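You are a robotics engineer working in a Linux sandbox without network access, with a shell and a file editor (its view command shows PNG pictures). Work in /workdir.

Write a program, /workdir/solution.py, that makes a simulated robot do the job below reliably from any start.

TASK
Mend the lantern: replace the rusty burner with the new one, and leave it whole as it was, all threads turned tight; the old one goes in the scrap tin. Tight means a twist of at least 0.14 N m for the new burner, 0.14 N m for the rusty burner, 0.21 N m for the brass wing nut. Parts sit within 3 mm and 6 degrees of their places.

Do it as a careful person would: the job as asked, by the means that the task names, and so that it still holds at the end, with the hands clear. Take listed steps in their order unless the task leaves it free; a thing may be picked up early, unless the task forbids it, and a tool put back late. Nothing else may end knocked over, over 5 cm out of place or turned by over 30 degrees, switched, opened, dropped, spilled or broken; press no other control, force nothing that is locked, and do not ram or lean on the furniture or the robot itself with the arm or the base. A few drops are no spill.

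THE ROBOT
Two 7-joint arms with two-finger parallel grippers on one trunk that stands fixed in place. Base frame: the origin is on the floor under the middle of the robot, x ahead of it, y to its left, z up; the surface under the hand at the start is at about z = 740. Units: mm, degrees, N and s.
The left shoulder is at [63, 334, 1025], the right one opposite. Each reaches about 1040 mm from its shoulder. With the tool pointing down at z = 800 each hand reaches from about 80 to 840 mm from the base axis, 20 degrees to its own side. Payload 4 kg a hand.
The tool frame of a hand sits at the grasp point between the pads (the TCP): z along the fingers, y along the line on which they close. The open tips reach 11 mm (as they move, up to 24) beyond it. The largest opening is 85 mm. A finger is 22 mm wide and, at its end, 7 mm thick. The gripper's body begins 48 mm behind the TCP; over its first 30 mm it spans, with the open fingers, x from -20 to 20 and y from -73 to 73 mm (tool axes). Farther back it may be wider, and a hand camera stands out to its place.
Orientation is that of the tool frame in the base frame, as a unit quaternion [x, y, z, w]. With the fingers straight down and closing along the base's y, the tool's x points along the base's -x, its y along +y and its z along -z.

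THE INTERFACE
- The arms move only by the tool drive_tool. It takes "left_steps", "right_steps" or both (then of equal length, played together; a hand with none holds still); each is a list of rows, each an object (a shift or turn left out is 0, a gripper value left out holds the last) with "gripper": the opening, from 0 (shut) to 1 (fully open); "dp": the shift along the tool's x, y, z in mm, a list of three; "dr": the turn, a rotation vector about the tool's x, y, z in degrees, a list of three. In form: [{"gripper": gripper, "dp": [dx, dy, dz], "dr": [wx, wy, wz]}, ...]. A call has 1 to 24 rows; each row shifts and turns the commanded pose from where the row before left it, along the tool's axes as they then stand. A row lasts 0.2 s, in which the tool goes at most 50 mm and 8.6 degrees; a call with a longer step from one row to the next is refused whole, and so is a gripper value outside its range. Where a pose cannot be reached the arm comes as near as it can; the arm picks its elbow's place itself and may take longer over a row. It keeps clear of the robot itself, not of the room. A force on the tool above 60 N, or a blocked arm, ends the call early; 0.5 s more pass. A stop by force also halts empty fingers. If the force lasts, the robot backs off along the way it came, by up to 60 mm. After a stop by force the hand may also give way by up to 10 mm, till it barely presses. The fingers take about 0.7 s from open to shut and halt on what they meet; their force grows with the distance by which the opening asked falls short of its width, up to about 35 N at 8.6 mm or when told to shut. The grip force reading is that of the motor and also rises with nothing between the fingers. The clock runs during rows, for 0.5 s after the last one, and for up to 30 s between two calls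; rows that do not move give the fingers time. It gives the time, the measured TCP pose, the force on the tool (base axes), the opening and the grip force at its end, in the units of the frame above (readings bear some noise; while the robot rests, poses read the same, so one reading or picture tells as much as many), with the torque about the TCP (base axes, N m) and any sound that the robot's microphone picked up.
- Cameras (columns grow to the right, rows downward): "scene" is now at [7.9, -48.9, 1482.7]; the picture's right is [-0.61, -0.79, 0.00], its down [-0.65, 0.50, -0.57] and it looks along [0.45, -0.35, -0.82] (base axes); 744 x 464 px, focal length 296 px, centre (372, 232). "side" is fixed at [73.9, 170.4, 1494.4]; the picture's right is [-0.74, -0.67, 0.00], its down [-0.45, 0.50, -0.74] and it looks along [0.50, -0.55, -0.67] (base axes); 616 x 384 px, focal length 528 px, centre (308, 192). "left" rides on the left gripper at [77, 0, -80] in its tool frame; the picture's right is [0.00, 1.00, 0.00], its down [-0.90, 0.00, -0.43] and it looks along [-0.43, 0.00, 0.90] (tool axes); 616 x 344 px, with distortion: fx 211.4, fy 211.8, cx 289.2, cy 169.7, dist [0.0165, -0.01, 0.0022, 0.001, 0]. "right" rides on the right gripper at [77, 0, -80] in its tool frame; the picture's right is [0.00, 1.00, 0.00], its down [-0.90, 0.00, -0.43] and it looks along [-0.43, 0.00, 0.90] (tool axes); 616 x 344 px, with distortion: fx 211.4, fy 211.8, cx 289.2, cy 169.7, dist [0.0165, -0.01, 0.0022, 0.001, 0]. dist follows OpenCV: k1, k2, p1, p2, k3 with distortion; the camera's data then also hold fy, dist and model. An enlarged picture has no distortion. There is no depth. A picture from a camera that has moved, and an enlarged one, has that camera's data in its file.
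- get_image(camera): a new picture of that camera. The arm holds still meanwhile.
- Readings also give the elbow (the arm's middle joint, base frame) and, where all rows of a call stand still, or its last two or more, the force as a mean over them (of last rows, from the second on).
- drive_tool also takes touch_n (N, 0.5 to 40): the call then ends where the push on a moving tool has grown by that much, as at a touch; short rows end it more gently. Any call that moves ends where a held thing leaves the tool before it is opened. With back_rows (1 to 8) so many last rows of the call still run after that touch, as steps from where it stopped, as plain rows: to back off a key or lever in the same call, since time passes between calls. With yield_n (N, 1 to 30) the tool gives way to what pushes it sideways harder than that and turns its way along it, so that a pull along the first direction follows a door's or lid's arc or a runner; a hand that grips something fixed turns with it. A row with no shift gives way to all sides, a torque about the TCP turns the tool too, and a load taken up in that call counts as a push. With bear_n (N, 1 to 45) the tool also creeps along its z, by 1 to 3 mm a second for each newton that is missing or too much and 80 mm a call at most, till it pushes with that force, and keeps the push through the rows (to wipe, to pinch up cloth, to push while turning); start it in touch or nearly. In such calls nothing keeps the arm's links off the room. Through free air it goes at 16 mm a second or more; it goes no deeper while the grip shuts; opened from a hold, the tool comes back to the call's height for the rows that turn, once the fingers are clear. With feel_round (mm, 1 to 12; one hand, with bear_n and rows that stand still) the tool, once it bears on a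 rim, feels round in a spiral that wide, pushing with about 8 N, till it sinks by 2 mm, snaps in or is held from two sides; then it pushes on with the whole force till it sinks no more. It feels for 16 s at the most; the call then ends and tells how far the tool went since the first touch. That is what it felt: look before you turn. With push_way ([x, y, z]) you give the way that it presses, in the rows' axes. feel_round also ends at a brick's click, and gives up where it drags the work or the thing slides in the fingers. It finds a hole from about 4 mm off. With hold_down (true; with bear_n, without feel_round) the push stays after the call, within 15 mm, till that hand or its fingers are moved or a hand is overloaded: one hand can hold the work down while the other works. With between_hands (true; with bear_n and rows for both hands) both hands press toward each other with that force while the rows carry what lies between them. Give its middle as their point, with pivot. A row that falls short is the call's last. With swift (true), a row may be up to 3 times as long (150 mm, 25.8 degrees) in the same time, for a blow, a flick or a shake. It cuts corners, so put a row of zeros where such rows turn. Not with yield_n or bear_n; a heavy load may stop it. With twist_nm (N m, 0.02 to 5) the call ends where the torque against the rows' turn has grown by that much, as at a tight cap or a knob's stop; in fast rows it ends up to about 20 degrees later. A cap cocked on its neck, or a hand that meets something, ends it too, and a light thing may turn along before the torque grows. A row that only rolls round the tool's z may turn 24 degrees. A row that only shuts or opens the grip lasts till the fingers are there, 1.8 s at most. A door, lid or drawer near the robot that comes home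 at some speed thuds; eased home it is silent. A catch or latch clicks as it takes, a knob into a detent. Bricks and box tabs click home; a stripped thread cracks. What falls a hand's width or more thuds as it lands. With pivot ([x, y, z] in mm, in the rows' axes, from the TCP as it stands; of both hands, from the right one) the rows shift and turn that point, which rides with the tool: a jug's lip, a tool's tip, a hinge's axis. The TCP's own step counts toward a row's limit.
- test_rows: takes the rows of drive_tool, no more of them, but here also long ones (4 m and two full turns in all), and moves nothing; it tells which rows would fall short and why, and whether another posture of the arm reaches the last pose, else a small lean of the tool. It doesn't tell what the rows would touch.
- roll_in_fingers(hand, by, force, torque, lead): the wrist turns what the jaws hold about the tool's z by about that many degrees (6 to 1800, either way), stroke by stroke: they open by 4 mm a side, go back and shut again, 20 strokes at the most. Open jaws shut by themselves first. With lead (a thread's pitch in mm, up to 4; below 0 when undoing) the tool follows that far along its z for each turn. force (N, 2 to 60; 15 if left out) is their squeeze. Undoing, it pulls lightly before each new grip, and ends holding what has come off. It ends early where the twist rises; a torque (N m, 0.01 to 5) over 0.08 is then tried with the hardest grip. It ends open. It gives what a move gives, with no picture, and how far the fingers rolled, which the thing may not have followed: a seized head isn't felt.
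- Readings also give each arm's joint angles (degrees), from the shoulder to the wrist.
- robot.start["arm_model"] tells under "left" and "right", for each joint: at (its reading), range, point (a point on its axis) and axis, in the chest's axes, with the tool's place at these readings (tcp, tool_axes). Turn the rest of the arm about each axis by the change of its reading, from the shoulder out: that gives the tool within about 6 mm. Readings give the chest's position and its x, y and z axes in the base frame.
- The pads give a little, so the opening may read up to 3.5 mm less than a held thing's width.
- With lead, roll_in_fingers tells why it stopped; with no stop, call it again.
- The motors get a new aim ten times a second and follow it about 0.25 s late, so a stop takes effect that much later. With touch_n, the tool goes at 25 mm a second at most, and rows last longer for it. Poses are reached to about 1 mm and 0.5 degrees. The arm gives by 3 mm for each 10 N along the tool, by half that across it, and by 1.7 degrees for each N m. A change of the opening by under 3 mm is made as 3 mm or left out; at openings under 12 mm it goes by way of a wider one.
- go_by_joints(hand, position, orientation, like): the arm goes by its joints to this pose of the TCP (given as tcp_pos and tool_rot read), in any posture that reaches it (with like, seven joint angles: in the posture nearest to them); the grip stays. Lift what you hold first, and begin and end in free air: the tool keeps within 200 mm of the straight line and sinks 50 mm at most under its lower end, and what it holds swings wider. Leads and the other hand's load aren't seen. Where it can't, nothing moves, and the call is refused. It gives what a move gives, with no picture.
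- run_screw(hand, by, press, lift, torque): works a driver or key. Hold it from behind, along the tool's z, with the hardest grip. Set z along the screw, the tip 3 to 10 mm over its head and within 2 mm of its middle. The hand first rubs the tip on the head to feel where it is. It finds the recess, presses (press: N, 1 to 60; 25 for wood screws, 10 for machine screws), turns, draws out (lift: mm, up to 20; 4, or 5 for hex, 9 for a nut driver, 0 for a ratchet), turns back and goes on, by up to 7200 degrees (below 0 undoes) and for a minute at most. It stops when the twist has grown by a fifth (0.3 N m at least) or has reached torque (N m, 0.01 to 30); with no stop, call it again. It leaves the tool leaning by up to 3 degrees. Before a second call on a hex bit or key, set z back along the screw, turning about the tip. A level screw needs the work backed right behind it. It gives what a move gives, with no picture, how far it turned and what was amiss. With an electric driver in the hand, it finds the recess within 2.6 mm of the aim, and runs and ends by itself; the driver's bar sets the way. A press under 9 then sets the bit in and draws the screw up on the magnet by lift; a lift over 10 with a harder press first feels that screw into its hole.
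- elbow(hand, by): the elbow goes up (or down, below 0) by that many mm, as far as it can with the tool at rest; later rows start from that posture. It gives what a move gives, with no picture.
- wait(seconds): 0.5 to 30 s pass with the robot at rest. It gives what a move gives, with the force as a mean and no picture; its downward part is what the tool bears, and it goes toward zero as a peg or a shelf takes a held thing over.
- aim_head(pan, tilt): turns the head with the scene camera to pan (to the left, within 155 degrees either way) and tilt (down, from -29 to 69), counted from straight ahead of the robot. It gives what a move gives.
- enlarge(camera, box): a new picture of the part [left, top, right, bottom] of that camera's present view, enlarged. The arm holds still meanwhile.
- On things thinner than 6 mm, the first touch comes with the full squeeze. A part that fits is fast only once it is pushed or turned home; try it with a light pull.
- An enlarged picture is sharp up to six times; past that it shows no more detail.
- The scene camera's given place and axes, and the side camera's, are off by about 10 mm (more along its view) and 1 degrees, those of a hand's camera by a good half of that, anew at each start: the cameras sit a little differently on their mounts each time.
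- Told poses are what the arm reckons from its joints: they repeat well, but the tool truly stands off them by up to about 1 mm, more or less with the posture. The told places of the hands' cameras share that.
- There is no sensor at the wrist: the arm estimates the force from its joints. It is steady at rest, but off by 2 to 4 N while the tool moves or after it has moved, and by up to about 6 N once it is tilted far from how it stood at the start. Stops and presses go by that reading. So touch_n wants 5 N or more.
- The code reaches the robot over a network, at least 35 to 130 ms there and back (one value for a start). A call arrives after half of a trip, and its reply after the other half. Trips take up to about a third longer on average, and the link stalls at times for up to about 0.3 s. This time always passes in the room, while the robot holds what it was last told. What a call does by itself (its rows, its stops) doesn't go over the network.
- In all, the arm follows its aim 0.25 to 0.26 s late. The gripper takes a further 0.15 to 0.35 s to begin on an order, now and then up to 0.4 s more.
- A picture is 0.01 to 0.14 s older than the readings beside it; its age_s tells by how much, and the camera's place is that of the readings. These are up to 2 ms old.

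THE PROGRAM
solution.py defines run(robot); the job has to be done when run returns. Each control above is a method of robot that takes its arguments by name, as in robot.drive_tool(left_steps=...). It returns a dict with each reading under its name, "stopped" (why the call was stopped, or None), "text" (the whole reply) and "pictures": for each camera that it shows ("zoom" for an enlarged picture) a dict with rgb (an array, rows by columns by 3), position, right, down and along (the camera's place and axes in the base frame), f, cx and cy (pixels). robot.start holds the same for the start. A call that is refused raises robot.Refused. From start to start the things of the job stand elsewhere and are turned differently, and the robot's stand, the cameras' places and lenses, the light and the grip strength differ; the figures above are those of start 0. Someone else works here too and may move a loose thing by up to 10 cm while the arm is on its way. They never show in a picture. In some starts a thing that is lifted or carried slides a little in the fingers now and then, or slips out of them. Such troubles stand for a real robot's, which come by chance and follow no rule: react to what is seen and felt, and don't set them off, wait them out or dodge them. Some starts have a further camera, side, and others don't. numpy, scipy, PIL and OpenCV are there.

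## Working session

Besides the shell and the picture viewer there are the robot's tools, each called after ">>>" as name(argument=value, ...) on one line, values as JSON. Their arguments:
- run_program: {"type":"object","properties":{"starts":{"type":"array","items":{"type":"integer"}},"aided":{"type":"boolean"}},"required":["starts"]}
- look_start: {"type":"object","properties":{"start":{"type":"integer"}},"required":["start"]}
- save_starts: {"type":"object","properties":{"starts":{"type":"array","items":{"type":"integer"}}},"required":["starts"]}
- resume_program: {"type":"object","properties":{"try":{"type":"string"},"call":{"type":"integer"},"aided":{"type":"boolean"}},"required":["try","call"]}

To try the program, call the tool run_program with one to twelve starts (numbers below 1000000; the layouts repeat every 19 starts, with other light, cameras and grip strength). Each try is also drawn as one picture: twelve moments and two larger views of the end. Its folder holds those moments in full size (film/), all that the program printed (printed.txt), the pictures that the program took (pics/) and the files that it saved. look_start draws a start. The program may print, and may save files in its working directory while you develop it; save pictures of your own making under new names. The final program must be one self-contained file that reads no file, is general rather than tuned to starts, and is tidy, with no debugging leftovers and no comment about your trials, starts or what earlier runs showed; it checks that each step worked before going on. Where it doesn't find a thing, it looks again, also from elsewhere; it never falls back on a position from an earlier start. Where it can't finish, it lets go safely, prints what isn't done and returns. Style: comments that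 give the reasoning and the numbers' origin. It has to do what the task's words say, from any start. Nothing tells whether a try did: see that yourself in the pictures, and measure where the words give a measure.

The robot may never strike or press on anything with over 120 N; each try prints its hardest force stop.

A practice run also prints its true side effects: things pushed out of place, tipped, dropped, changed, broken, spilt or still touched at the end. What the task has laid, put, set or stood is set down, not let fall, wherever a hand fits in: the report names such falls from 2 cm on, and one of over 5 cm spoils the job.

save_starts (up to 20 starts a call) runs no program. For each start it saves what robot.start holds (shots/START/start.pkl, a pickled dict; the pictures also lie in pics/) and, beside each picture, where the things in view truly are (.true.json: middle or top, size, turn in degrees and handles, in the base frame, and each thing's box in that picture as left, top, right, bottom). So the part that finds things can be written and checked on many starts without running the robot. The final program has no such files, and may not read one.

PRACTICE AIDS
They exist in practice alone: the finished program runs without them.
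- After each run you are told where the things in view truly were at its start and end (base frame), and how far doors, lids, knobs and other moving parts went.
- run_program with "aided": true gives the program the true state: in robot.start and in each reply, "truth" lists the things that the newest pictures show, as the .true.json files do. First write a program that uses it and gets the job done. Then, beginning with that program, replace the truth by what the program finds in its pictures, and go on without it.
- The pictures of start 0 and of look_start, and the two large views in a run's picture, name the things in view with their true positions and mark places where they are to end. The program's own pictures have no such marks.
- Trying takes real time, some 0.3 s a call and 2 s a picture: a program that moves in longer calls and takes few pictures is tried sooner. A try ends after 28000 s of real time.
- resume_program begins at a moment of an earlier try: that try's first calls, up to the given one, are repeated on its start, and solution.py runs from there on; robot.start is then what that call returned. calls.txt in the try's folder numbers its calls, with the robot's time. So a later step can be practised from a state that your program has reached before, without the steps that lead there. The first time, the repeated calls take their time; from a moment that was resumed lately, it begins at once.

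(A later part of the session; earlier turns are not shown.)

```bash
cd /workdir; cat src/c_3scene.py src/c_4eye.py
```

```text
# ---------------------------------------------------------------- what is where

@dataclass(frozen=True)
class Thread:
    pitch: float              # mm a turn
    run: float                # degrees from its mouth to tight
    low: float                # the wrist's strokes lie between these bearings, counted from the posts' line
    high: float
    lift: float               # how far the open fingers rise to swing back


@dataclass(frozen=True)
class Part:
    """Sizes in mm, heights from the part's own foot; measured in pictures and by the grip."""
    label: str
    shape: str
    radius: float
    height: float
    grip: float               # the TCP's height when it is gripped from above
    pads: float               # the height at which the pads then bear
    width: float              # what the shut grip reads
    opening: float
    seat: tuple = (0, 0, 0)   # its foot in the lantern's axes: x along the posts, z from the bench
    hover: float = 0.0        # this far over its seat it hangs free
    spot: tuple = (0, 0)      # where it is best parked, from the lantern's place of work
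    thread: Thread = None

    @property
    def round(self):
        return self.shape in ("globe", "cup", "burner", "rusty")


WING_NUT = Thread(0.8, 2200, -30, 150, 20)       # half turns, so that the fingers come down beside the wings again
BURNER = Thread(2.0, 920, -55, 52, 0)            # farther round, the fingers would meet the posts
PARTS = {
    "near nut": Part("near wing nut", "nut", 16, 20, 26.5, 6, 13.4, 23, (-60, 0, 146), 21, (-165, 30), WING_NUT),
    "far nut": Part("far wing nut", "nut", 16, 20, 26.5, 6, 13.4, 23, (60, 0, 146), 21, (-165, -80), WING_NUT),
    "hood": Part("hood", "hood", 31, 74, 49, 39.6, 36.7, 55, (0, 0, 136), 22, (-150, -440)),
    "globe": Part("globe", "globe", 28, 82, 85, 70, 42.3, 58, (0, 0, 61), 26, (-70, -170)),
    "cup": Part("globe cup", "cup", 27, 13, 24, 7, 53.5, 66, (0, 0, 59), 28, (-160, -310)),
    "rusty": Part("rusty burner", "rusty", 17, 38, 33, 12, 33.8, 42, (0, 0, 43), 16, (-160, -200), BURNER),
    "new": Part("new burner", "burner", 17, 38, 29, 10, 33.8, 42, (0, 0, 43), 16, (-160, -200), BURNER),
    "lantern": Part("lantern", "lantern", 72, 210, 187, 175.6, 36.7, 62),
    "tin": Part("scrap tin", "tin", 82, 35, 90, 0, 40, 60),                       # only looked at, from this height
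}
NUTS = ("near nut", "far nut")
TIN_FLOOR = 4.0


def outline(name):
    """A thing as upright cylinders: x, y, radius and top, in its own axes."""
    if name == "lantern":
        return [(0, 0, 72, 30), (0, 0, 55, 40), (60, 0, 8, 159), (-60, 0, 8, 159)]
    if name == "hood":
        return [(0, 0, 31, 26), (0, 0, 19, 41), (0, 0, 15, 74)] + [(x, 0, 16, 10) for x in (-60, -40, 40, 60)]
    if name == "tin":
        return [(x, y, 24, 35) for x in (-48, -16, 16, 48) for y in (-33, 0, 33)]
    return [(0, 0, PARTS[name].radius, PARTS[name].height)]


def placed(cylinders, pose):
    cylinders = np.array(cylinders, float)
    tops = apply(pose, cylinders[:, [0, 1, 3]])
    return np.column_stack([tops[:, :2], cylinders[:, 2], tops[:, 2]])


def underside(name):
    """Points round a carried thing's foot, in its own axes."""
    return np.array([(x + r * math.cos(a), y + r * math.sin(a), 0) for x, y, r, _ in outline(name)
                     for a in np.linspace(0, 2 * math.pi, int(6 + r / 3), endpoint=False)])


def gaps(points, cylinders):
    """Level and upright gaps between each point and each cylinder."""
    level = np.hypot(points[:, None, 0] - cylinders[:, 0], points[:, None, 1] - cylinders[:, 1]) - cylinders[:, 2]
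    return level, points[:, None, 2] - cylinders[:, 3]


class Scene:
    """The two hands, and where each thing is believed to be: on the bench, on the lantern or in the right hand."""

    def __init__(self, robot):
        link = Link(robot)
        self.left, self.right = Hand(link, "left"), Hand(link, "right")
        self.at = {}                      # poses on the bench
        self.fitted = {name: frame(PARTS[name].seat) for name in (*NUTS, "hood", "globe", "cup", "rusty")}
        self.load, self.in_hand = None, None          # the part in the right hand, and its pose in the tool's axes
        self.hold = None                  # the left hand's pose while it holds the lantern down

    @property
    def posts(self):
        return heading_of(self.at["lantern"])

    def pose_of(self, name):
        if name == self.load:
            return self.right.pose @ self.in_hand
        return self.pose_of("lantern") @ self.fitted[name] if name in self.fitted else self.at[name]

    def seat_of(self, name):
        return self.at["lantern"] @ frame(PARTS[name].seat)

    def forget(self, name):
        self.at.pop(name, None)
        self.fitted.pop(name, None)

    def members(self, name):
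        """What counts as the thing in a picture. The hood and the nuts hide the lantern's posts and stand in for them."""
        return [name] + [other for other in ("hood", *NUTS) if name == "lantern" and other in self.fitted]

    def shape_of(self, name):
        return SHAPES[PARTS[name].shape] + [solid for other in self.members(name)[1:]
                                            for solid in posed(SHAPES[PARTS[other].shape], self.fitted[other])]

    def solids(self, but):
        """All that may hide the thing named from the right hand's camera, except that hand itself."""
        names = {*self.at, self.load} - {None}
        names = (names | set(self.fitted) if "lantern" in names else names) - set(self.members(but))
        forearm = lathe("dark", (0, -450), (70, -450), (70, -75), (0, -75), sides=12)
        return posed([*fingers(self.left.width), forearm], self.left.pose) \
            + [solid for name in sorted(names) for solid in posed(SHAPES[PARTS[name].shape], self.pose_of(name))]

    def obstacles(self, but=None):
        names = [name for name in self.at if name != but]
        if "lantern" in names:
            names += [name for name in self.fitted if name != but]
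        found = [placed(outline(name), self.pose_of(name)) for name in names]
        if self.hold is not None:         # the upper side of the leaning left hand, from its tips to its wrist
            found.append(placed([(-11, 0, 12, 14), (-14, 0, 22, -12), (-16, 0, 35, -36), (-54, 0, 45, -85),
                                 (-54, 0, 55, -125), (-55, 0, 55, -200), (-70, 0, 70, -300)], self.hold))
        return np.vstack(found) if found else np.zeros((0, 4))


# ---------------------------------------------------------------- the eye

# The patch that each shape makes on the bench: its colours, radius and height.
PATCHES = {"lantern": (["blue"], 62, 30), "hood": (["blue"], 27, 15), "tin": (["red"], 48, 20),
           "globe": (["glass", "steel"], 24, 35), "cup": (["glass", "steel"], 24, 6),
           "burner": (["brass"], 15, 15), "rusty": (["rust"], 15, 15), "nut": (["brass"], 8, 9)}
CELL = 3.0                    # the map of the bench covers all that the right arm can reach
MAP = np.stack(np.meshgrid(np.arange(100, 1000, CELL), np.arange(-900, 400, CELL), BENCH, indexing="ij"), -1)[:, :, 0]


def camera_pose(picture):
    pose = frame(picture["position"])
    pose[:3, :3] = Rotation.from_matrix(np.column_stack([picture[key] for key in ("right", "down", "along")])).as_matrix()
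    return pose


def disc(radius):
    return cv2.getStructuringElement(cv2.MORPH_ELLIPSE, (2 * round(radius / CELL) + 1,) * 2)


def within(values, radius):
    """For each cell of the map, the sum of the values within a radius."""
    return cv2.filter2D(values.astype(np.float32), -1, disc(radius).astype(np.float32))


def clearance(cells):
    """For each cell of the map, how far it is to the nearest one that isn't among these."""
    return CELL * ndimage.distance_transform_edt(np.pad(cells, 1))[1:-1, 1:-1]


def mapped(view, mask, height=0.0):
    """A picture's mask on the map: what each cell shows at that height."""
    cells = MAP + height * UP
    pixels = view.project(cells)
    columns, rows = np.int32(pixels.round().clip(0, view.size - 1)).transpose(2, 0, 1)
    return mask[rows, columns] & view.shows(pixels) & (view.local(cells)[..., 2] > 30)


def all_ways(name, pose):
    """The pose at every heading that looks different; the lantern, the hood, the nuts and the tin repeat by half turns."""
    return [spun(pose, turn) for turn in ([0] if PARTS[name].round else range(-90, 90, 15))]


class Eye:
    """The right hand's camera. It sees a held part and its seat from one place, so its errors cancel."""

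    def __init__(self, scene):
        self.scene, self.hand = scene, scene.right
        self.lens = self.hand.link.robot.start["pictures"]["right"]
        self.told = between(self.hand.pose, camera_pose(self.lens))
        self.mount = self.told            # the camera's pose in the tool's axes
        self.wood = np.zeros(2)           # the bench's tint
        self.bare = self.clear = None     # maps: where bare bench shows, and how far round each cell

    def look(self, solids=(), margin=6.0):
        """An enlarged picture of the place of these solids, or of all that is in sight."""
        size = np.array(self.lens["rgb"].shape[1::-1])
        low, high = np.zeros(2), size
        if solids:
            local = apply(np.linalg.inv(self.hand.pose @ self.mount), np.vstack([s.grid.reshape(-1, 3) for s in solids]))
            depth = np.maximum(local[:, 2:], 20)
            pixels = self.lens["f"] * local[:, :2] / depth + (self.lens["cx"], self.lens["cy"])
            slack = 5 + self.lens["f"] * margin / depth
            low, high = np.clip((pixels - slack).min(axis=0), 0, size - 20), np.clip((pixels + slack).max(axis=0), 20, size)
        picture = self.hand.link.call("enlarge", camera="right", box=[int(v) for v in (*low, *high)])["pictures"]["zoom"]
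        tool = camera_pose(picture) @ np.linalg.inv(self.told)      # the camera's axes are told more finely than the
        tool[:3, 3] = self.hand.pose[:3, 3]                         # tool's, but the moves go by the tool's position
        return View(picture, tool, self.hand.width)

    def ready(self, views, name):
        """Brings pictures up to date with the camera's mount and with the known things that may hide the one named."""
        screens = self.scene.solids(but=name)
        for view in views:
            view.pose, view.screens = view.tool @ self.mount, screens + posed(fingers(view.opening), view.tool)
        return views

    # ------------------------------------------------------------ the bench as a whole

    def map_bench(self, views):
        """Bare bench is what shows as wood in any picture. A cell that no picture shows is like the nearest shown one."""
        self.ready(views, None)
        middle = MAP[(abs(MAP[..., 0] - 520) < 200) & (abs(MAP[..., 1] + 250) < 400)]
        tints = [view.tint[tuple(np.int32(pixels[view.shows(pixels)]).T[::-1])]
                 for view in views for pixels in [view.project(middle)]]
        self.wood = np.median(np.vstack(tints), axis=0)
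        bare = np.any([mapped(view, np.linalg.norm(view.tint - self.wood, axis=2) < 0.085) for view in views], axis=0)
        shown = bare | np.any([mapped(view, view.unscreened(8)) for view in views], axis=0)
        bare = bare[tuple(ndimage.distance_transform_edt(~shown, return_distances=False, return_indices=True))]
        self.bare = cv2.morphologyEx(np.uint8(bare), cv2.MORPH_CLOSE, disc(9))      # shuts the joints between the planks
        broad = CELL * ndimage.distance_transform_edt(clearance(self.bare) < 90) <= 90      # drops wood-coloured floor
        self.clear = clearance(broad)

    def room(self, point):
        """How far the bench is bare round a point, the job's own things aside."""
        cell = np.clip(np.round((point[:2] - MAP[0, 0, :2]) / CELL), 0, np.array(MAP.shape[:2]) - 1)
        return float(self.clear[tuple(cell.astype(int))])

    def patches(self, views, shape):
        """Places, the likeliest first, where the pictures show the shape's colour and size, with bench round it."""
        colours, radius, height = PATCHES[shape]
        seen = hits = 0
        for view in views:
            free = view.unscreened(2)
            seen = seen + mapped(view, free, height)
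            hits = hits + mapped(view, free & view.coloured(colours, self.wood), height)

        def ring(values, inner, outer):
            return within(values, outer) - within(values, inner)

        worth = within(hits, radius) / (within(seen, radius) + 0.3 * disc(radius).sum())
        worth -= ring(hits, 1.5 * radius, 2.5 * radius) / (ring(seen, 1.5 * radius, 2.5 * radius) + 1)
        worth *= ring(self.bare, radius + 15, radius + 45) > 0.5 * ring(np.ones_like(self.bare), radius + 15, radius + 45)
        places = []
        while worth.max() > 0.2 and len(places) < 3:
            places.append(MAP[np.unravel_index(worth.argmax(), worth.shape)])
            worth[np.linalg.norm(MAP - places[-1], axis=2) < 2 * radius + 20] = 0
        return places

    def candidates(self, views, name):
        """Rough poses at which a thing may stand. From afar only the large things show their outline."""
        solids = self.scene.shape_of(name)
        for place in self.patches(self.ready(views, name), PARTS[name].shape):
            pose = upright(place)
            if name in ("lantern", "tin"):
                fits = [align(view, solids, all_ways(name, pose), (12, 12, 0, 0, 0, 3))
                        for view in views if view.shows(view.project(place))]
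                pose = max(fits, key=lambda fit: fit[1], default=[pose])[0]
            yield pose

    def calibrate(self, views):
        """Fits the lantern's pose and the camera's mount together. Tells whether all pictures then agree.

        The mount is told only to about 5 mm and half a degree. Its error turns with the wrist and the lantern
        doesn't, which tells the two apart.
        """
        solids, lantern = self.scene.shape_of("lantern"), self.scene.at["lantern"]
        fits = [between(lantern, align(view, solids, [lantern], (7, 7, 0, 0, 0, 3))[0])
                for view in self.ready(views, "lantern")]
        lantern = lantern @ frame(np.mean([fit[:3, 3] for fit in fits], axis=0), np.median([turn_of(f) for f in fits], axis=0))
        spread, total = np.array([50, 50, 0, 0, 0, 20, 2.5, 2.5, 2.5, 0.3, 0.3, 0.3]), np.zeros(12)
        for reach in (14, 14, 10, 10, 7, 5, 4, 3, 3, 2, 2):
            rates, found = [], []
            for view in self.ready(views, "lantern"):
                points, across = view.contour(posed(solids, lantern))
                if len(points) < 12:
                    return False
                rates.append(np.hstack([view.rates(points, across, lantern), -view.rates(points, across, view.pose)]))
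                found.append(view.misses(points, across, reach))
            step = solve_step(np.vstack(rates), *np.hstack(found), reach, spread, total)
            total += step
            lantern, self.mount = lantern @ frame(step[:3], step[3:6]), self.mount @ frame(step[6:9], step[9:])
        self.scene.at["lantern"] = lantern
        if min(agreement(*pair) for pair in found) < 0.4:
            self.mount = self.told
            return False
        return True

    # ------------------------------------------------------------ one thing from close by

    def fit(self, name, solids, guesses, spread, view=None):
        """The pose of the solids near one of the guesses, or None if they aren't there.

        An outline in its true place rates 0.45 or more, and 0.3 at most beside it; clear glass rates lower.
        """
        view = view or self.look(posed(solids, guesses[len(guesses) // 2]), 4 + 2.5 * spread[0] + 3 * (len(guesses) > 1))
        pose, rating = align(*self.ready([view], name), solids, guesses, spread)
        return pose if rating > {"globe": 0.26, "lantern": 0.42}.get(name, 0.35) else None

    def on_bench(self, name, rough=False):
        """Measures a thing that stands on the bench. Tells whether it is there."""
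        pose, part = self.scene.at[name], PARTS[name]
        guesses = all_ways(name, pose) if rough or part.shape == "nut" else [pose]
        leeway = 6 if rough else 3
        pose = self.fit(name, self.scene.shape_of(name), guesses, (leeway, leeway, 0, 0, 0, 0 if part.round else 3))
        if pose is not None:
            self.scene.at[name] = pose
        return pose is not None

    def on_lantern(self, name):
        """Measures a part that sits on the lantern. Tells whether it is there."""
        scene, part = self.scene, PARTS[name]
        seat = scene.seat_of(name)
        spread = (1.2, 1.2, 2.5 if part.thread else 0, 0, 0, 0 if part.round else 3)
        pose = self.fit(name, SHAPES[part.shape], all_ways(name, seat) if part.shape == "nut" else [seat], spread)
        if pose is not None:
            scene.fitted[name] = between(scene.at["lantern"], pose)
        return pose is not None

    def seat(self, name):
        """Where a held part has to go, measured from where the hand now is: the arm's error differs with its posture."""
        scene = self.scene
        lantern = self.fit("lantern", scene.shape_of("lantern"), [scene.at["lantern"]], (1, 1, 0, 0, 0, 0.2))
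        if lantern is not None:
            scene.at["lantern"] = lantern
        seat = scene.seat_of(name)
        if name == "globe":               # the cup has 1 mm of play, and the hood wants the globe in the middle
            seat[:2, 3] = (seat[:2, 3] + scene.pose_of("cup")[:2, 3]) / 2
        elif name in NUTS:
            stud = self.fit("lantern", posed([STUD], frame((0, 0, -PARTS[name].seat[2]))), [seat], (0.6, 0.6, 0, 0, 0, 0))
            seat = seat if stud is None else stud
        return seat

    def in_hand(self):
        """Measures the held part, which can slide between the pads and swing about them. Tells whether it is seen."""
        scene, name = self.scene, self.scene.load
        part = PARTS[name]
        pads = frame((0, 0, part.pads))
        solids, believed = posed(SHAPES[part.shape], np.linalg.inv(pads)), scene.in_hand @ pads
        view = self.look(posed(solids, self.hand.pose @ believed), 8)
        roll = 4 if name == "hood" else 0             # held by a thin rim, the hood can also tip toward a finger
        spin = {"hood": 1, "nut": 8}.get(part.shape, 0)
        pose = self.fit(name, solids, [view.tool @ believed], (0.8, 0.4, 2.5, roll, 4, spin), view)
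        if pose is not None and abs(turn_of(between(view.tool @ believed, pose))[1]) < 3:
            pose = self.fit(name, solids, [view.tool @ believed], (0.8, 0.4, 2.5, roll, 0.3, spin), view)     # mere noise
        if pose is not None:
            scene.in_hand = between(view.tool, pose) @ np.linalg.inv(pads)
        return pose is not None

    def cup_rises(self, height):
        """Whether the cup is seen about this high over its seat, rather than on it."""
        cup = self.scene.pose_of("cup")
        view = self.ready([self.look(posed(SHAPES["cup"], shifted(cup, dz=height / 2)), 10)], "cup")[0]
        low, high = (align(view, SHAPES["cup"], [shifted(cup, dz=z)], (0.7, 0.7, z / 7, 0, 0, 0))[1] for z in (0, height))
        return high > low
```

```bash
cd /workdir; cat dev/log.py dev/mk.py dev/lg.sh dev/ratings.py dev/data.py; ls runs | tail -20; ls tmp
```

```text
import pickle, traceback, sys
LOG = open('log.txt', 'w')
SHOTS = []
_count = [0]
_call = Link.call
JOB = [None]
_truth = [[]]
_TN = {"nut": "wing nut", "hood": "lantern hood", "globe": "glass globe", "cup": "globe cup", "rusty": "rusty burner",
       "burner": "new burner", "lantern": "lantern tank", "tin": "scrap tin"}
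_SKIP = ('play', 'move', 'rise', 'roll', 'move_part', 'run', '_run', '<module>', '<lambda>', '<genexpr>', '_logged', '_fit', 'look', 'fit')


def _f(v, n=1):
    return ' '.join('%.*f' % (n, x) for x in v)


def _where(depth=3):
    f = sys._getframe(1)
    where = []
    while f is not None:
        if f.f_code.co_name not in _SKIP and 'self' in f.f_locals:
            where.append(f.f_code.co_name)
        f = f.f_back
    return '/'.join(reversed(where[:depth]))


def _state(job):
    more = {k: copy.deepcopy(getattr(job, k)) for k in ('home', 'held_at', 'engaged', 'work') if hasattr(job, k)}
    more.update({'eye.' + k: getattr(job.eye, k) for k in ('told', 'wood', 'bare', 'clear')})
    more['eye.lens'] = {k: v for k, v in job.eye.lens.items() if k != 'rgb'}
    more['size'] = job.eye.lens['rgb'].shape
    return dict(at={a: b.copy() for a, b in job.at.items() if b is not None}, fitted={a: b.copy() for a, b in job.fitted.items()},
                load=job.load, in_hand=job.in_hand, hold=job.hold, mount=job.eye.mount, more=more)


def _logged(self, name, **k):
    reply = _call(self, name, **k)
    _count[0] += 1
    where = _where()
    o, job = self.last, JOB[0]
    truth = [t for t in reply.get('truth', []) if 'centre' in t]
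    if name in ('enlarge', 'get_image'):
        _truth[0] = reply.get('truth', [])
        pic = list(reply['pictures'].values())[0]
        SHOTS.append(dict(call=_count[0], where=where, args=k, cam={a: b for a, b in pic.items() if a != 'rgb'}, truth=reply.get('truth'),
                          last={a: b for a, b in o.items() if a.startswith(('left', 'right', 't')) and a not in ('text', 'truth')}, fits=[], **_state(job)))
        LOG.write('%d %s PIC\n' % (_count[0], where))
        return reply
    h = 'left' if 'left_steps' in k or k.get('hand') == 'left' else 'right'
    T = frame(o[h + '_tcp_pos'], Rotation.from_quat(o[h + '_tool_rot']).as_rotvec(degrees=True))
    near = sorted(truth, key=lambda t: length(np.subtract(t['centre'], T[:3, 3] - (0, 0, 25))))[:1] + [t for t in truth if 'tank' in t['name']]
    extra = [l[:100] for l in reply['text'].split('\n') if l and not l.startswith(('left', 'right', 'chest', 'head', 't:'))]
    LOG.write('%d t%.0f %s %s%s [%s] b%.0f F[%s] Tz%.2f w%.1f J%.0f,%.0f e%.0f L%.0f %s %s\n' % (
        _count[0], o['t'], where, h[0].upper(), len(k.get(h + '_steps', [])) or name, _f(T[:3, 3]), heading_of(T), _f(o[h + '_wrist_force'], 0), o[h + '_wrist_torque'][2],
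        o[h + '_width'], o[h + '_joint angles'][2], o[h + '_joint angles'][6], o[h + '_elbow'][2], o['left_wrist_force'][2],
        ' '.join('|%s %s y%g t%g' % (t['name'].split()[-1], _f(t['centre'], 0), t['yaw'], t['tilt']) for t in near), extra or ''))
    return reply


Link.call = _logged
_init = Job.__init__


def _init_logged(self, robot):
    _init(self, robot)
    JOB[0] = self


Job.__init__ = _init_logged
_align = align


def align(view, solids, guesses, spread):
    pose, rating = _align(view, solids, guesses, spread)
    f = sys._getframe(1)
    name = next((g.f_locals['name'] for g in (f, f.f_back) if isinstance(g.f_locals.get('name'), str)), None)
    c = [t for t in _truth[0] if name and _TN[PARTS[name].shape] in t['name']]
    c.sort(key=lambda t: length(np.subtract(t.get('centre', t.get('top'))[:2], pose[:2, 3])))
    e = ''
    if c:
        t = c[0]
        e = 'err %s h%.1f (t%g z%g)' % (_f(pose[:2, 3] - t.get('centre', t.get('top'))[:2]), wrap(heading_of(pose) - t['yaw'], 180), t.get('tilt', 0), t.get('foot_top_z', [0])[0])
    d = between(guesses[len(guesses) // 2], pose)
    LOG.write('   # fit %s %s r%.2f at [%s] d[%s | %s] %s\n' % (_where(2), name, rating, _f(pose[:3, 3]), _f(d[:3, 3]), _f(turn_of(d)), e))
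    if SHOTS: SHOTS[-1]['fits'].append((name, pose, rating, _where(1), guesses, spread))
    return pose, rating


def _trouble(self, *a):
    Exception.__init__(self, *a)
    LOG.write('   # TROUBLE %s: %s\n' % (_where(), a))
    print('!', _count[0], a[0])


Trouble.__init__ = _trouble
_run = run


def run(robot):
    try:
        _run(robot)
    except Exception as e:
        LOG.write(traceback.format_exc())
        print('EXC', repr(e)[:200], 'at call', _count[0])
    finally:
        if JOB[0]: LOG.write('mount %s %s\n' % (_f(between(JOB[0].eye.told, JOB[0].eye.mount)[:3, 3]), _f(turn_of(between(JOB[0].eye.told, JOB[0].eye.mount)), 2)))
        LOG.close()
        pickle.dump(SHOTS, open('shots.pkl', 'wb'))
"""mk.py real|final [try call codefile]"""
import sys,pickle,base64,zlib,glob
mode=sys.argv[1]
R=lambda f:open('/workdir/'+f).read()
s=''.join(open(f).read() for f in sorted(glob.glob('/workdir/src/*.py')))
if len(sys.argv)>2:
    shots=[d for d in pickle.load(open('/workdir/'+sys.argv[2]+'/shots.pkl','rb')) if d['call']<=int(sys.argv[3])]
    d=shots[-1]; st={k:d.get(k) for k in ('at','fitted','load','in_hand','hold','mount','more')}
    st['more']['eye.clear']=st['more']['eye.clear'].round().astype('int16')
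    s+='''

import pickle, base64, zlib
def run(robot):
    st = pickle.loads(zlib.decompress(base64.b64decode(%r)))
    lens = dict(st['more'].pop('eye.lens'), rgb=np.zeros(st['more'].pop('size'), np.uint8))
    robot.start.setdefault('pictures', {})['right'] = lens
    self = Job(robot)
    self.at, self.fitted, self.load, self.in_hand, self.hold = st['at'], st['fitted'], st['load'], st['in_hand'], st['hold']
    self.eye.mount = st['mount']
    for k, v in st['more'].items(): setattr(self.eye if k.startswith('eye.') else self, k.split('.')[-1], v)
    self.right.holding = self.load is not None
    _count[0] = %d
    hand = self.right
''' % (base64.b64encode(zlib.compress(pickle.dumps(st))).decode(),int(sys.argv[3]))+''.join('    '+l+'\n' for l in open(sys.argv[4]).read().split('\n'))
if mode!='final': s+=R('dev/log.py')
open('/workdir/solution.py','w').write(s)
compile(s,'solution.py','exec')
#!/bin/bash
# lg.sh run from to [width]
awk -v a=$2 -v b=$3 '{ if ($1 ~ /^[0-9]+$/) c=$1; if (c>=a && c<=b) print }' /workdir/runs/$1/log.txt | grep -v " PIC$" | sed 's/|tank [^|\[]*|tank/|tank/; s/stopped in row \([0-9]*\) (right hand): /stop\1 /; s/the force on the tool changed by as much as was asked.*/touch/' | cut -c1-${4:-190}
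import sys,glob,re,collections,numpy as np
R=collections.defaultdict(list)
for pat in sys.argv[1:]:
  for f in sorted(glob.glob('/workdir/runs/%s*/log.txt'%pat)):
    for l in open(f):
        m=re.match(r'\s+# fit (\S+) (.*?) r(\d\.\d+)',l)
        if m: R[(m[1],m[2].split()[-1])].append(float(m[3]))
for k in sorted(R): a=np.sort(R[k]); print('%-32s %-8s n%3d low %s med %.2f'%(*k,len(a),' '.join('%.2f'%x for x in a[:5]),np.median(a)))
import sys, glob, pickle, os
import numpy as np, cv2
os.chdir('/workdir')
for f in ['src/a_geometry.py', 'src/b_hand.py'] + sorted(glob.glob('src/c_*.py')) + ['src/d_job.py']:
    exec(compile(open(f).read(), f, 'exec'), globals())
TN = {"nut": "wing nut", "hood": "lantern hood", "globe": "glass globe", "cup": "globe cup", "rusty": "rusty burner",
      "burner": "new burner", "lantern": "lantern tank", "tin": "scrap tin"}

def load(run):
    shots = pickle.load(open(run + '/shots.pkl', 'rb'))
    files = sorted(glob.glob(run + '/pics/*_zoom.png'))
    for d, f in zip(shots, files):
        d['file'] = f; d['run'] = run
        d['tool'] = frame(d['last']['right_tcp_pos'], Rotation.from_quat(d['last']['right_tool_rot']).as_rotvec(degrees=True))
    return shots

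def picture(d):
    return dict(d['cam'], rgb=cv2.imread(d['file'])[..., ::-1].copy())

def trues(d, shape):
    return [upright(t['centre'], t['yaw'], t['foot_top_z'][0]) for t in d['truth'] or [] if TN[shape] in t['name'] and 'centre' in t]

def true(d, shape, near=None):
    c = trues(d, shape)
    if not c: return None
    if near is not None:
        c.sort(key=lambda p: apart(p, near))
        return spun(c[0], 180 * round((heading_of(near) - heading_of(c[0])) / 180))
    return c[0]

def mont(ims, out, cols, W=None):
    if W: ims = [cv2.resize(i, (W, int(i.shape[0] * W / i.shape[1])), interpolation=cv2.INTER_AREA if W < i.shape[1] else cv2.INTER_CUBIC) for i in ims]
    H = max(i.shape[0] for i in ims); W = max(i.shape[1] for i in ims)
    ims = [np.pad(i, ((0, H - i.shape[0]), (0, W - i.shape[1]), (0, 0))) for i in ims]
    ims += [np.zeros_like(ims[0])] * (-len(ims) % cols)
    cv2.imwrite(out, np.vstack([np.hstack(ims[i:i + cols]) for i in range(0, len(ims), cols)]))
RUNS = sorted(glob.glob('runs/031_*') + glob.glob('runs/034_*'))
MOUNT = frame((77, 0, -80), (-19.97, -19.99, 88.3))
def told(d):
    c = d['cam']; C = np.eye(4)
    C[:3, :3] = Rotation.from_matrix(np.column_stack([c['right'], c['down'], c['along']])).as_matrix()
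    tool = C @ np.linalg.inv(MOUNT); tool[:3, 3] = d['last']['right_tcp_pos']
    return tool
def view(d, mount=MOUNT):
    tool = told(d)
    v = View(picture(d), tool, d['last']['right_width'])
    v.pose, v.screens = tool @ mount, posed(fingers(d['last']['right_width']), tool); v.raw = picture(d)['rgb']
    return v
def draw(v, sets, scale=1, reach=None):
    im = cv2.resize(v.raw[..., ::-1].copy(), None, fx=scale, fy=scale, interpolation=cv2.INTER_CUBIC)
    for (pts, ac), col in sets:
        if not len(pts): continue
        for p in (v.project(pts) + 0.5) * scale - 0.5:
            cv2.circle(im, (int(p[0] * 16), int(p[1] * 16)), 10, col, -1, cv2.LINE_AA, 4)
    return im
def whole(pose, names=('near nut', 'far nut', 'hood', 'globe', 'cup', 'rusty')):
    return posed(SHAPES['lantern'] + [s for n in names for s in posed(SHAPES[PARTS[n].shape], frame(PARTS[n].seat))], pose)
031_start0
031_start10
031_start12
031_start13
031_start4
031_start6
032_start10
033_start10
034_start1
034_start11
034_start17
034_start21
034_start3
034_start6
035_start3
036_start3
037_start1
037_start2
037_start5
037_start7
cal.py
cls.py
col.py
dims.json
dims.py
m1.png
m2.png
m3.png
mounts.pkl
o.png
ov.py
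ov2.py
t_fit.py
t_hand.py
t_survey.py
x1.py
x2.py
```

```bash
cd /workdir; for s in 1 2 5 7; do echo == $s; cat runs/037_start$s/printed.txt; done; python dev/ratings.py 037; grep -n "TROUBLE" runs/037_start*/log.txt
```

```text
== 1
! 302 the globe does not sit in its place
! 327 the globe does not sit in its place
! 419 the far wing nut has shifted in the fingers
! 433 the part slipped out of the fingers
! 448 the far wing nut has shifted in the fingers
! 453 the far wing nut does not come to rest
Stopped: the far wing nut does not come to rest. Not done: fit the far wing nut; put the lantern back.
! 458 the far wing nut does not come to rest
== 2
! 237 the rusty burner does not come to rest
! 242 the rusty burner does not come to rest
Stopped: the rusty burner does not come to rest. Not done: put the rusty burner in the scrap tin; fit the new burner; fit the globe cup; fit the globe; fit the hood; fit the near wing nut; fit the far wing nut; put the lantern back.
! 247 the rusty burner does not come to rest
== 5
! 298 the globe has shifted in the fingers
! 388 the far wing nut has shifted in the fingers
! 418 lost the grip on the far wing nut
The lantern is whole again with the new burner in it, and the rusty one is in the scrap tin.
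== 7
The lantern is whole again with the new burner in it, and the rusty one is in the scrap tin.
calibrate_on/calibrate           None     n 16 low 0.26 0.29 0.29 0.32 0.37 med 0.45
confirm/on_bench                 cup      n  7 low 0.44 0.44 0.46 0.50 0.50 med 0.50
confirm/on_bench                 globe    n  9 low 0.35 0.35 0.35 0.35 0.36 med 0.36
confirm/on_bench                 hood     n  8 low 0.12 0.61 0.65 0.65 0.67 med 0.66
confirm/on_bench                 lantern  n 12 low 0.54 0.55 0.55 0.56 0.56 med 0.58
confirm/on_bench                 new      n 11 low 0.51 0.52 0.52 0.52 0.52 med 0.53
confirm/on_bench                 nut      n 19 low 0.59 0.60 0.62 0.62 0.62 med 0.63
confirm/on_bench                 rusty    n  3 low 0.45 0.48 0.52 med 0.48
hold_down/on_bench               lantern  n  5 low 0.55 0.55 0.57 0.59 0.61 med 0.57
measure_fitted/on_bench          lantern  n 50 low 0.20 0.50 0.51 0.51 0.51 med 0.57
measure_fitted/on_lantern        cup      n  7 low 0.36 0.39 0.42 0.46 0.47 med 0.46
measure_fitted/on_lantern        globe    n 13 low 0.32 0.33 0.35 0.39 0.40 med 0.41
measure_fitted/on_lantern        hood     n  7 low 0.51 0.54 0.54 0.56 0.57 med 0.56
measure_fitted/on_lantern        new      n  3 low 0.54 0.56 0.56 med 0.56
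measure_fitted/on_lantern        nut      n 15 low 0.35 0.36 0.38 0.41 0.56 med 0.58
measure_fitted/on_lantern        rusty    n  4 low 0.46 0.49 0.49 0.51 med 0.49
put_on/in_hand                   cup      n  6 low 0.46 0.46 0.47 0.47 0.48 med 0.47
put_on/in_hand                   globe    n 11 low 0.23 0.27 0.29 0.42 0.42 med 0.42
put_on/in_hand                   hood     n  6 low 0.56 0.56 0.57 0.58 0.59 med 0.57
put_on/in_hand                   new      n  6 low 0.53 0.53 0.54 0.54 0.55 med 0.54
put_on/in_hand                   nut      n 15 low 0.25 0.26 0.28 0.52 0.53 med 0.59
put_on/seat                      lantern  n 26 low 0.38 0.41 0.41 0.41 0.42 med 0.54
scrap/on_bench                   tin      n  4 low 0.40 0.40 0.40 0.43 med 0.40
search/on_bench                  hood     n  1 low 0.65 med 0.65
search/on_bench                  nut      n  1 low 0.63 med 0.63
set_down/in_hand                 cup      n  8 low 0.42 0.42 0.47 0.47 0.47 med 0.47
set_down/in_hand                 globe    n  9 low 0.23 0.35 0.37 0.38 0.38 med 0.38
set_down/in_hand                 hood     n  8 low 0.55 0.55 0.62 0.62 0.62 med 0.62
set_down/in_hand                 new      n  8 low 0.52 0.53 0.55 0.55 0.55 med 0.55
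set_down/in_hand                 nut      n 20 low 0.23 0.24 0.28 0.32 0.45 med 0.57
set_down/in_hand                 rusty    n  9 low 0.13 0.15 0.19 0.44 0.44 med 0.44
shed_cup/cup_rises               None     n 12 low 0.30 0.33 0.35 0.35 0.35 med 0.38
survey/candidates                lantern  n 16 low 0.43 0.44 0.45 0.48 0.51 med 0.52
survey/candidates                tin      n 14 low 0.39 0.42 0.44 0.44 0.46 med 0.47
runs/037_start1/log.txt:373:   # TROUBLE refit/_trouble: ('the globe does not sit in its place',)
runs/037_start1/log.txt:410:   # TROUBLE refit/_trouble: ('the globe does not sit in its place',)
runs/037_start1/log.txt:529:   # TROUBLE refit/put_on/_trouble: ('the far wing nut has shifted in the fingers',)
runs/037_start1/log.txt:547:   # TROUBLE put_on/travel/_trouble: ('the part slipped out of the fingers',)
runs/037_start1/log.txt:566:   # TROUBLE refit/put_on/_trouble: ('the far wing nut has shifted in the fingers',)
runs/037_start1/log.txt:573:   # TROUBLE park/set_down/_trouble: ('the far wing nut does not come to rest',)
runs/037_start1/log.txt:580:   # TROUBLE park/set_down/_trouble: ('the far wing nut does not come to rest',)
runs/037_start2/log.txt:287:   # TROUBLE scrap/set_down/_trouble: ('the rusty burner does not come to rest',)
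runs/037_start2/log.txt:294:   # TROUBLE park/set_down/_trouble: ('the rusty burner does not come to rest',)
runs/037_start2/log.txt:301:   # TROUBLE park/set_down/_trouble: ('the rusty burner does not come to rest',)
runs/037_start5/log.txt:364:   # TROUBLE refit/put_on/_trouble: ('the globe has shifted in the fingers',)
runs/037_start5/log.txt:478:   # TROUBLE refit/put_on/_trouble: ('the far wing nut has shifted in the fingers',)
runs/037_start5/log.txt:516:   # TROUBLE screw_home/stroke_back/_trouble: ('lost the grip on the far wing nut',)
```

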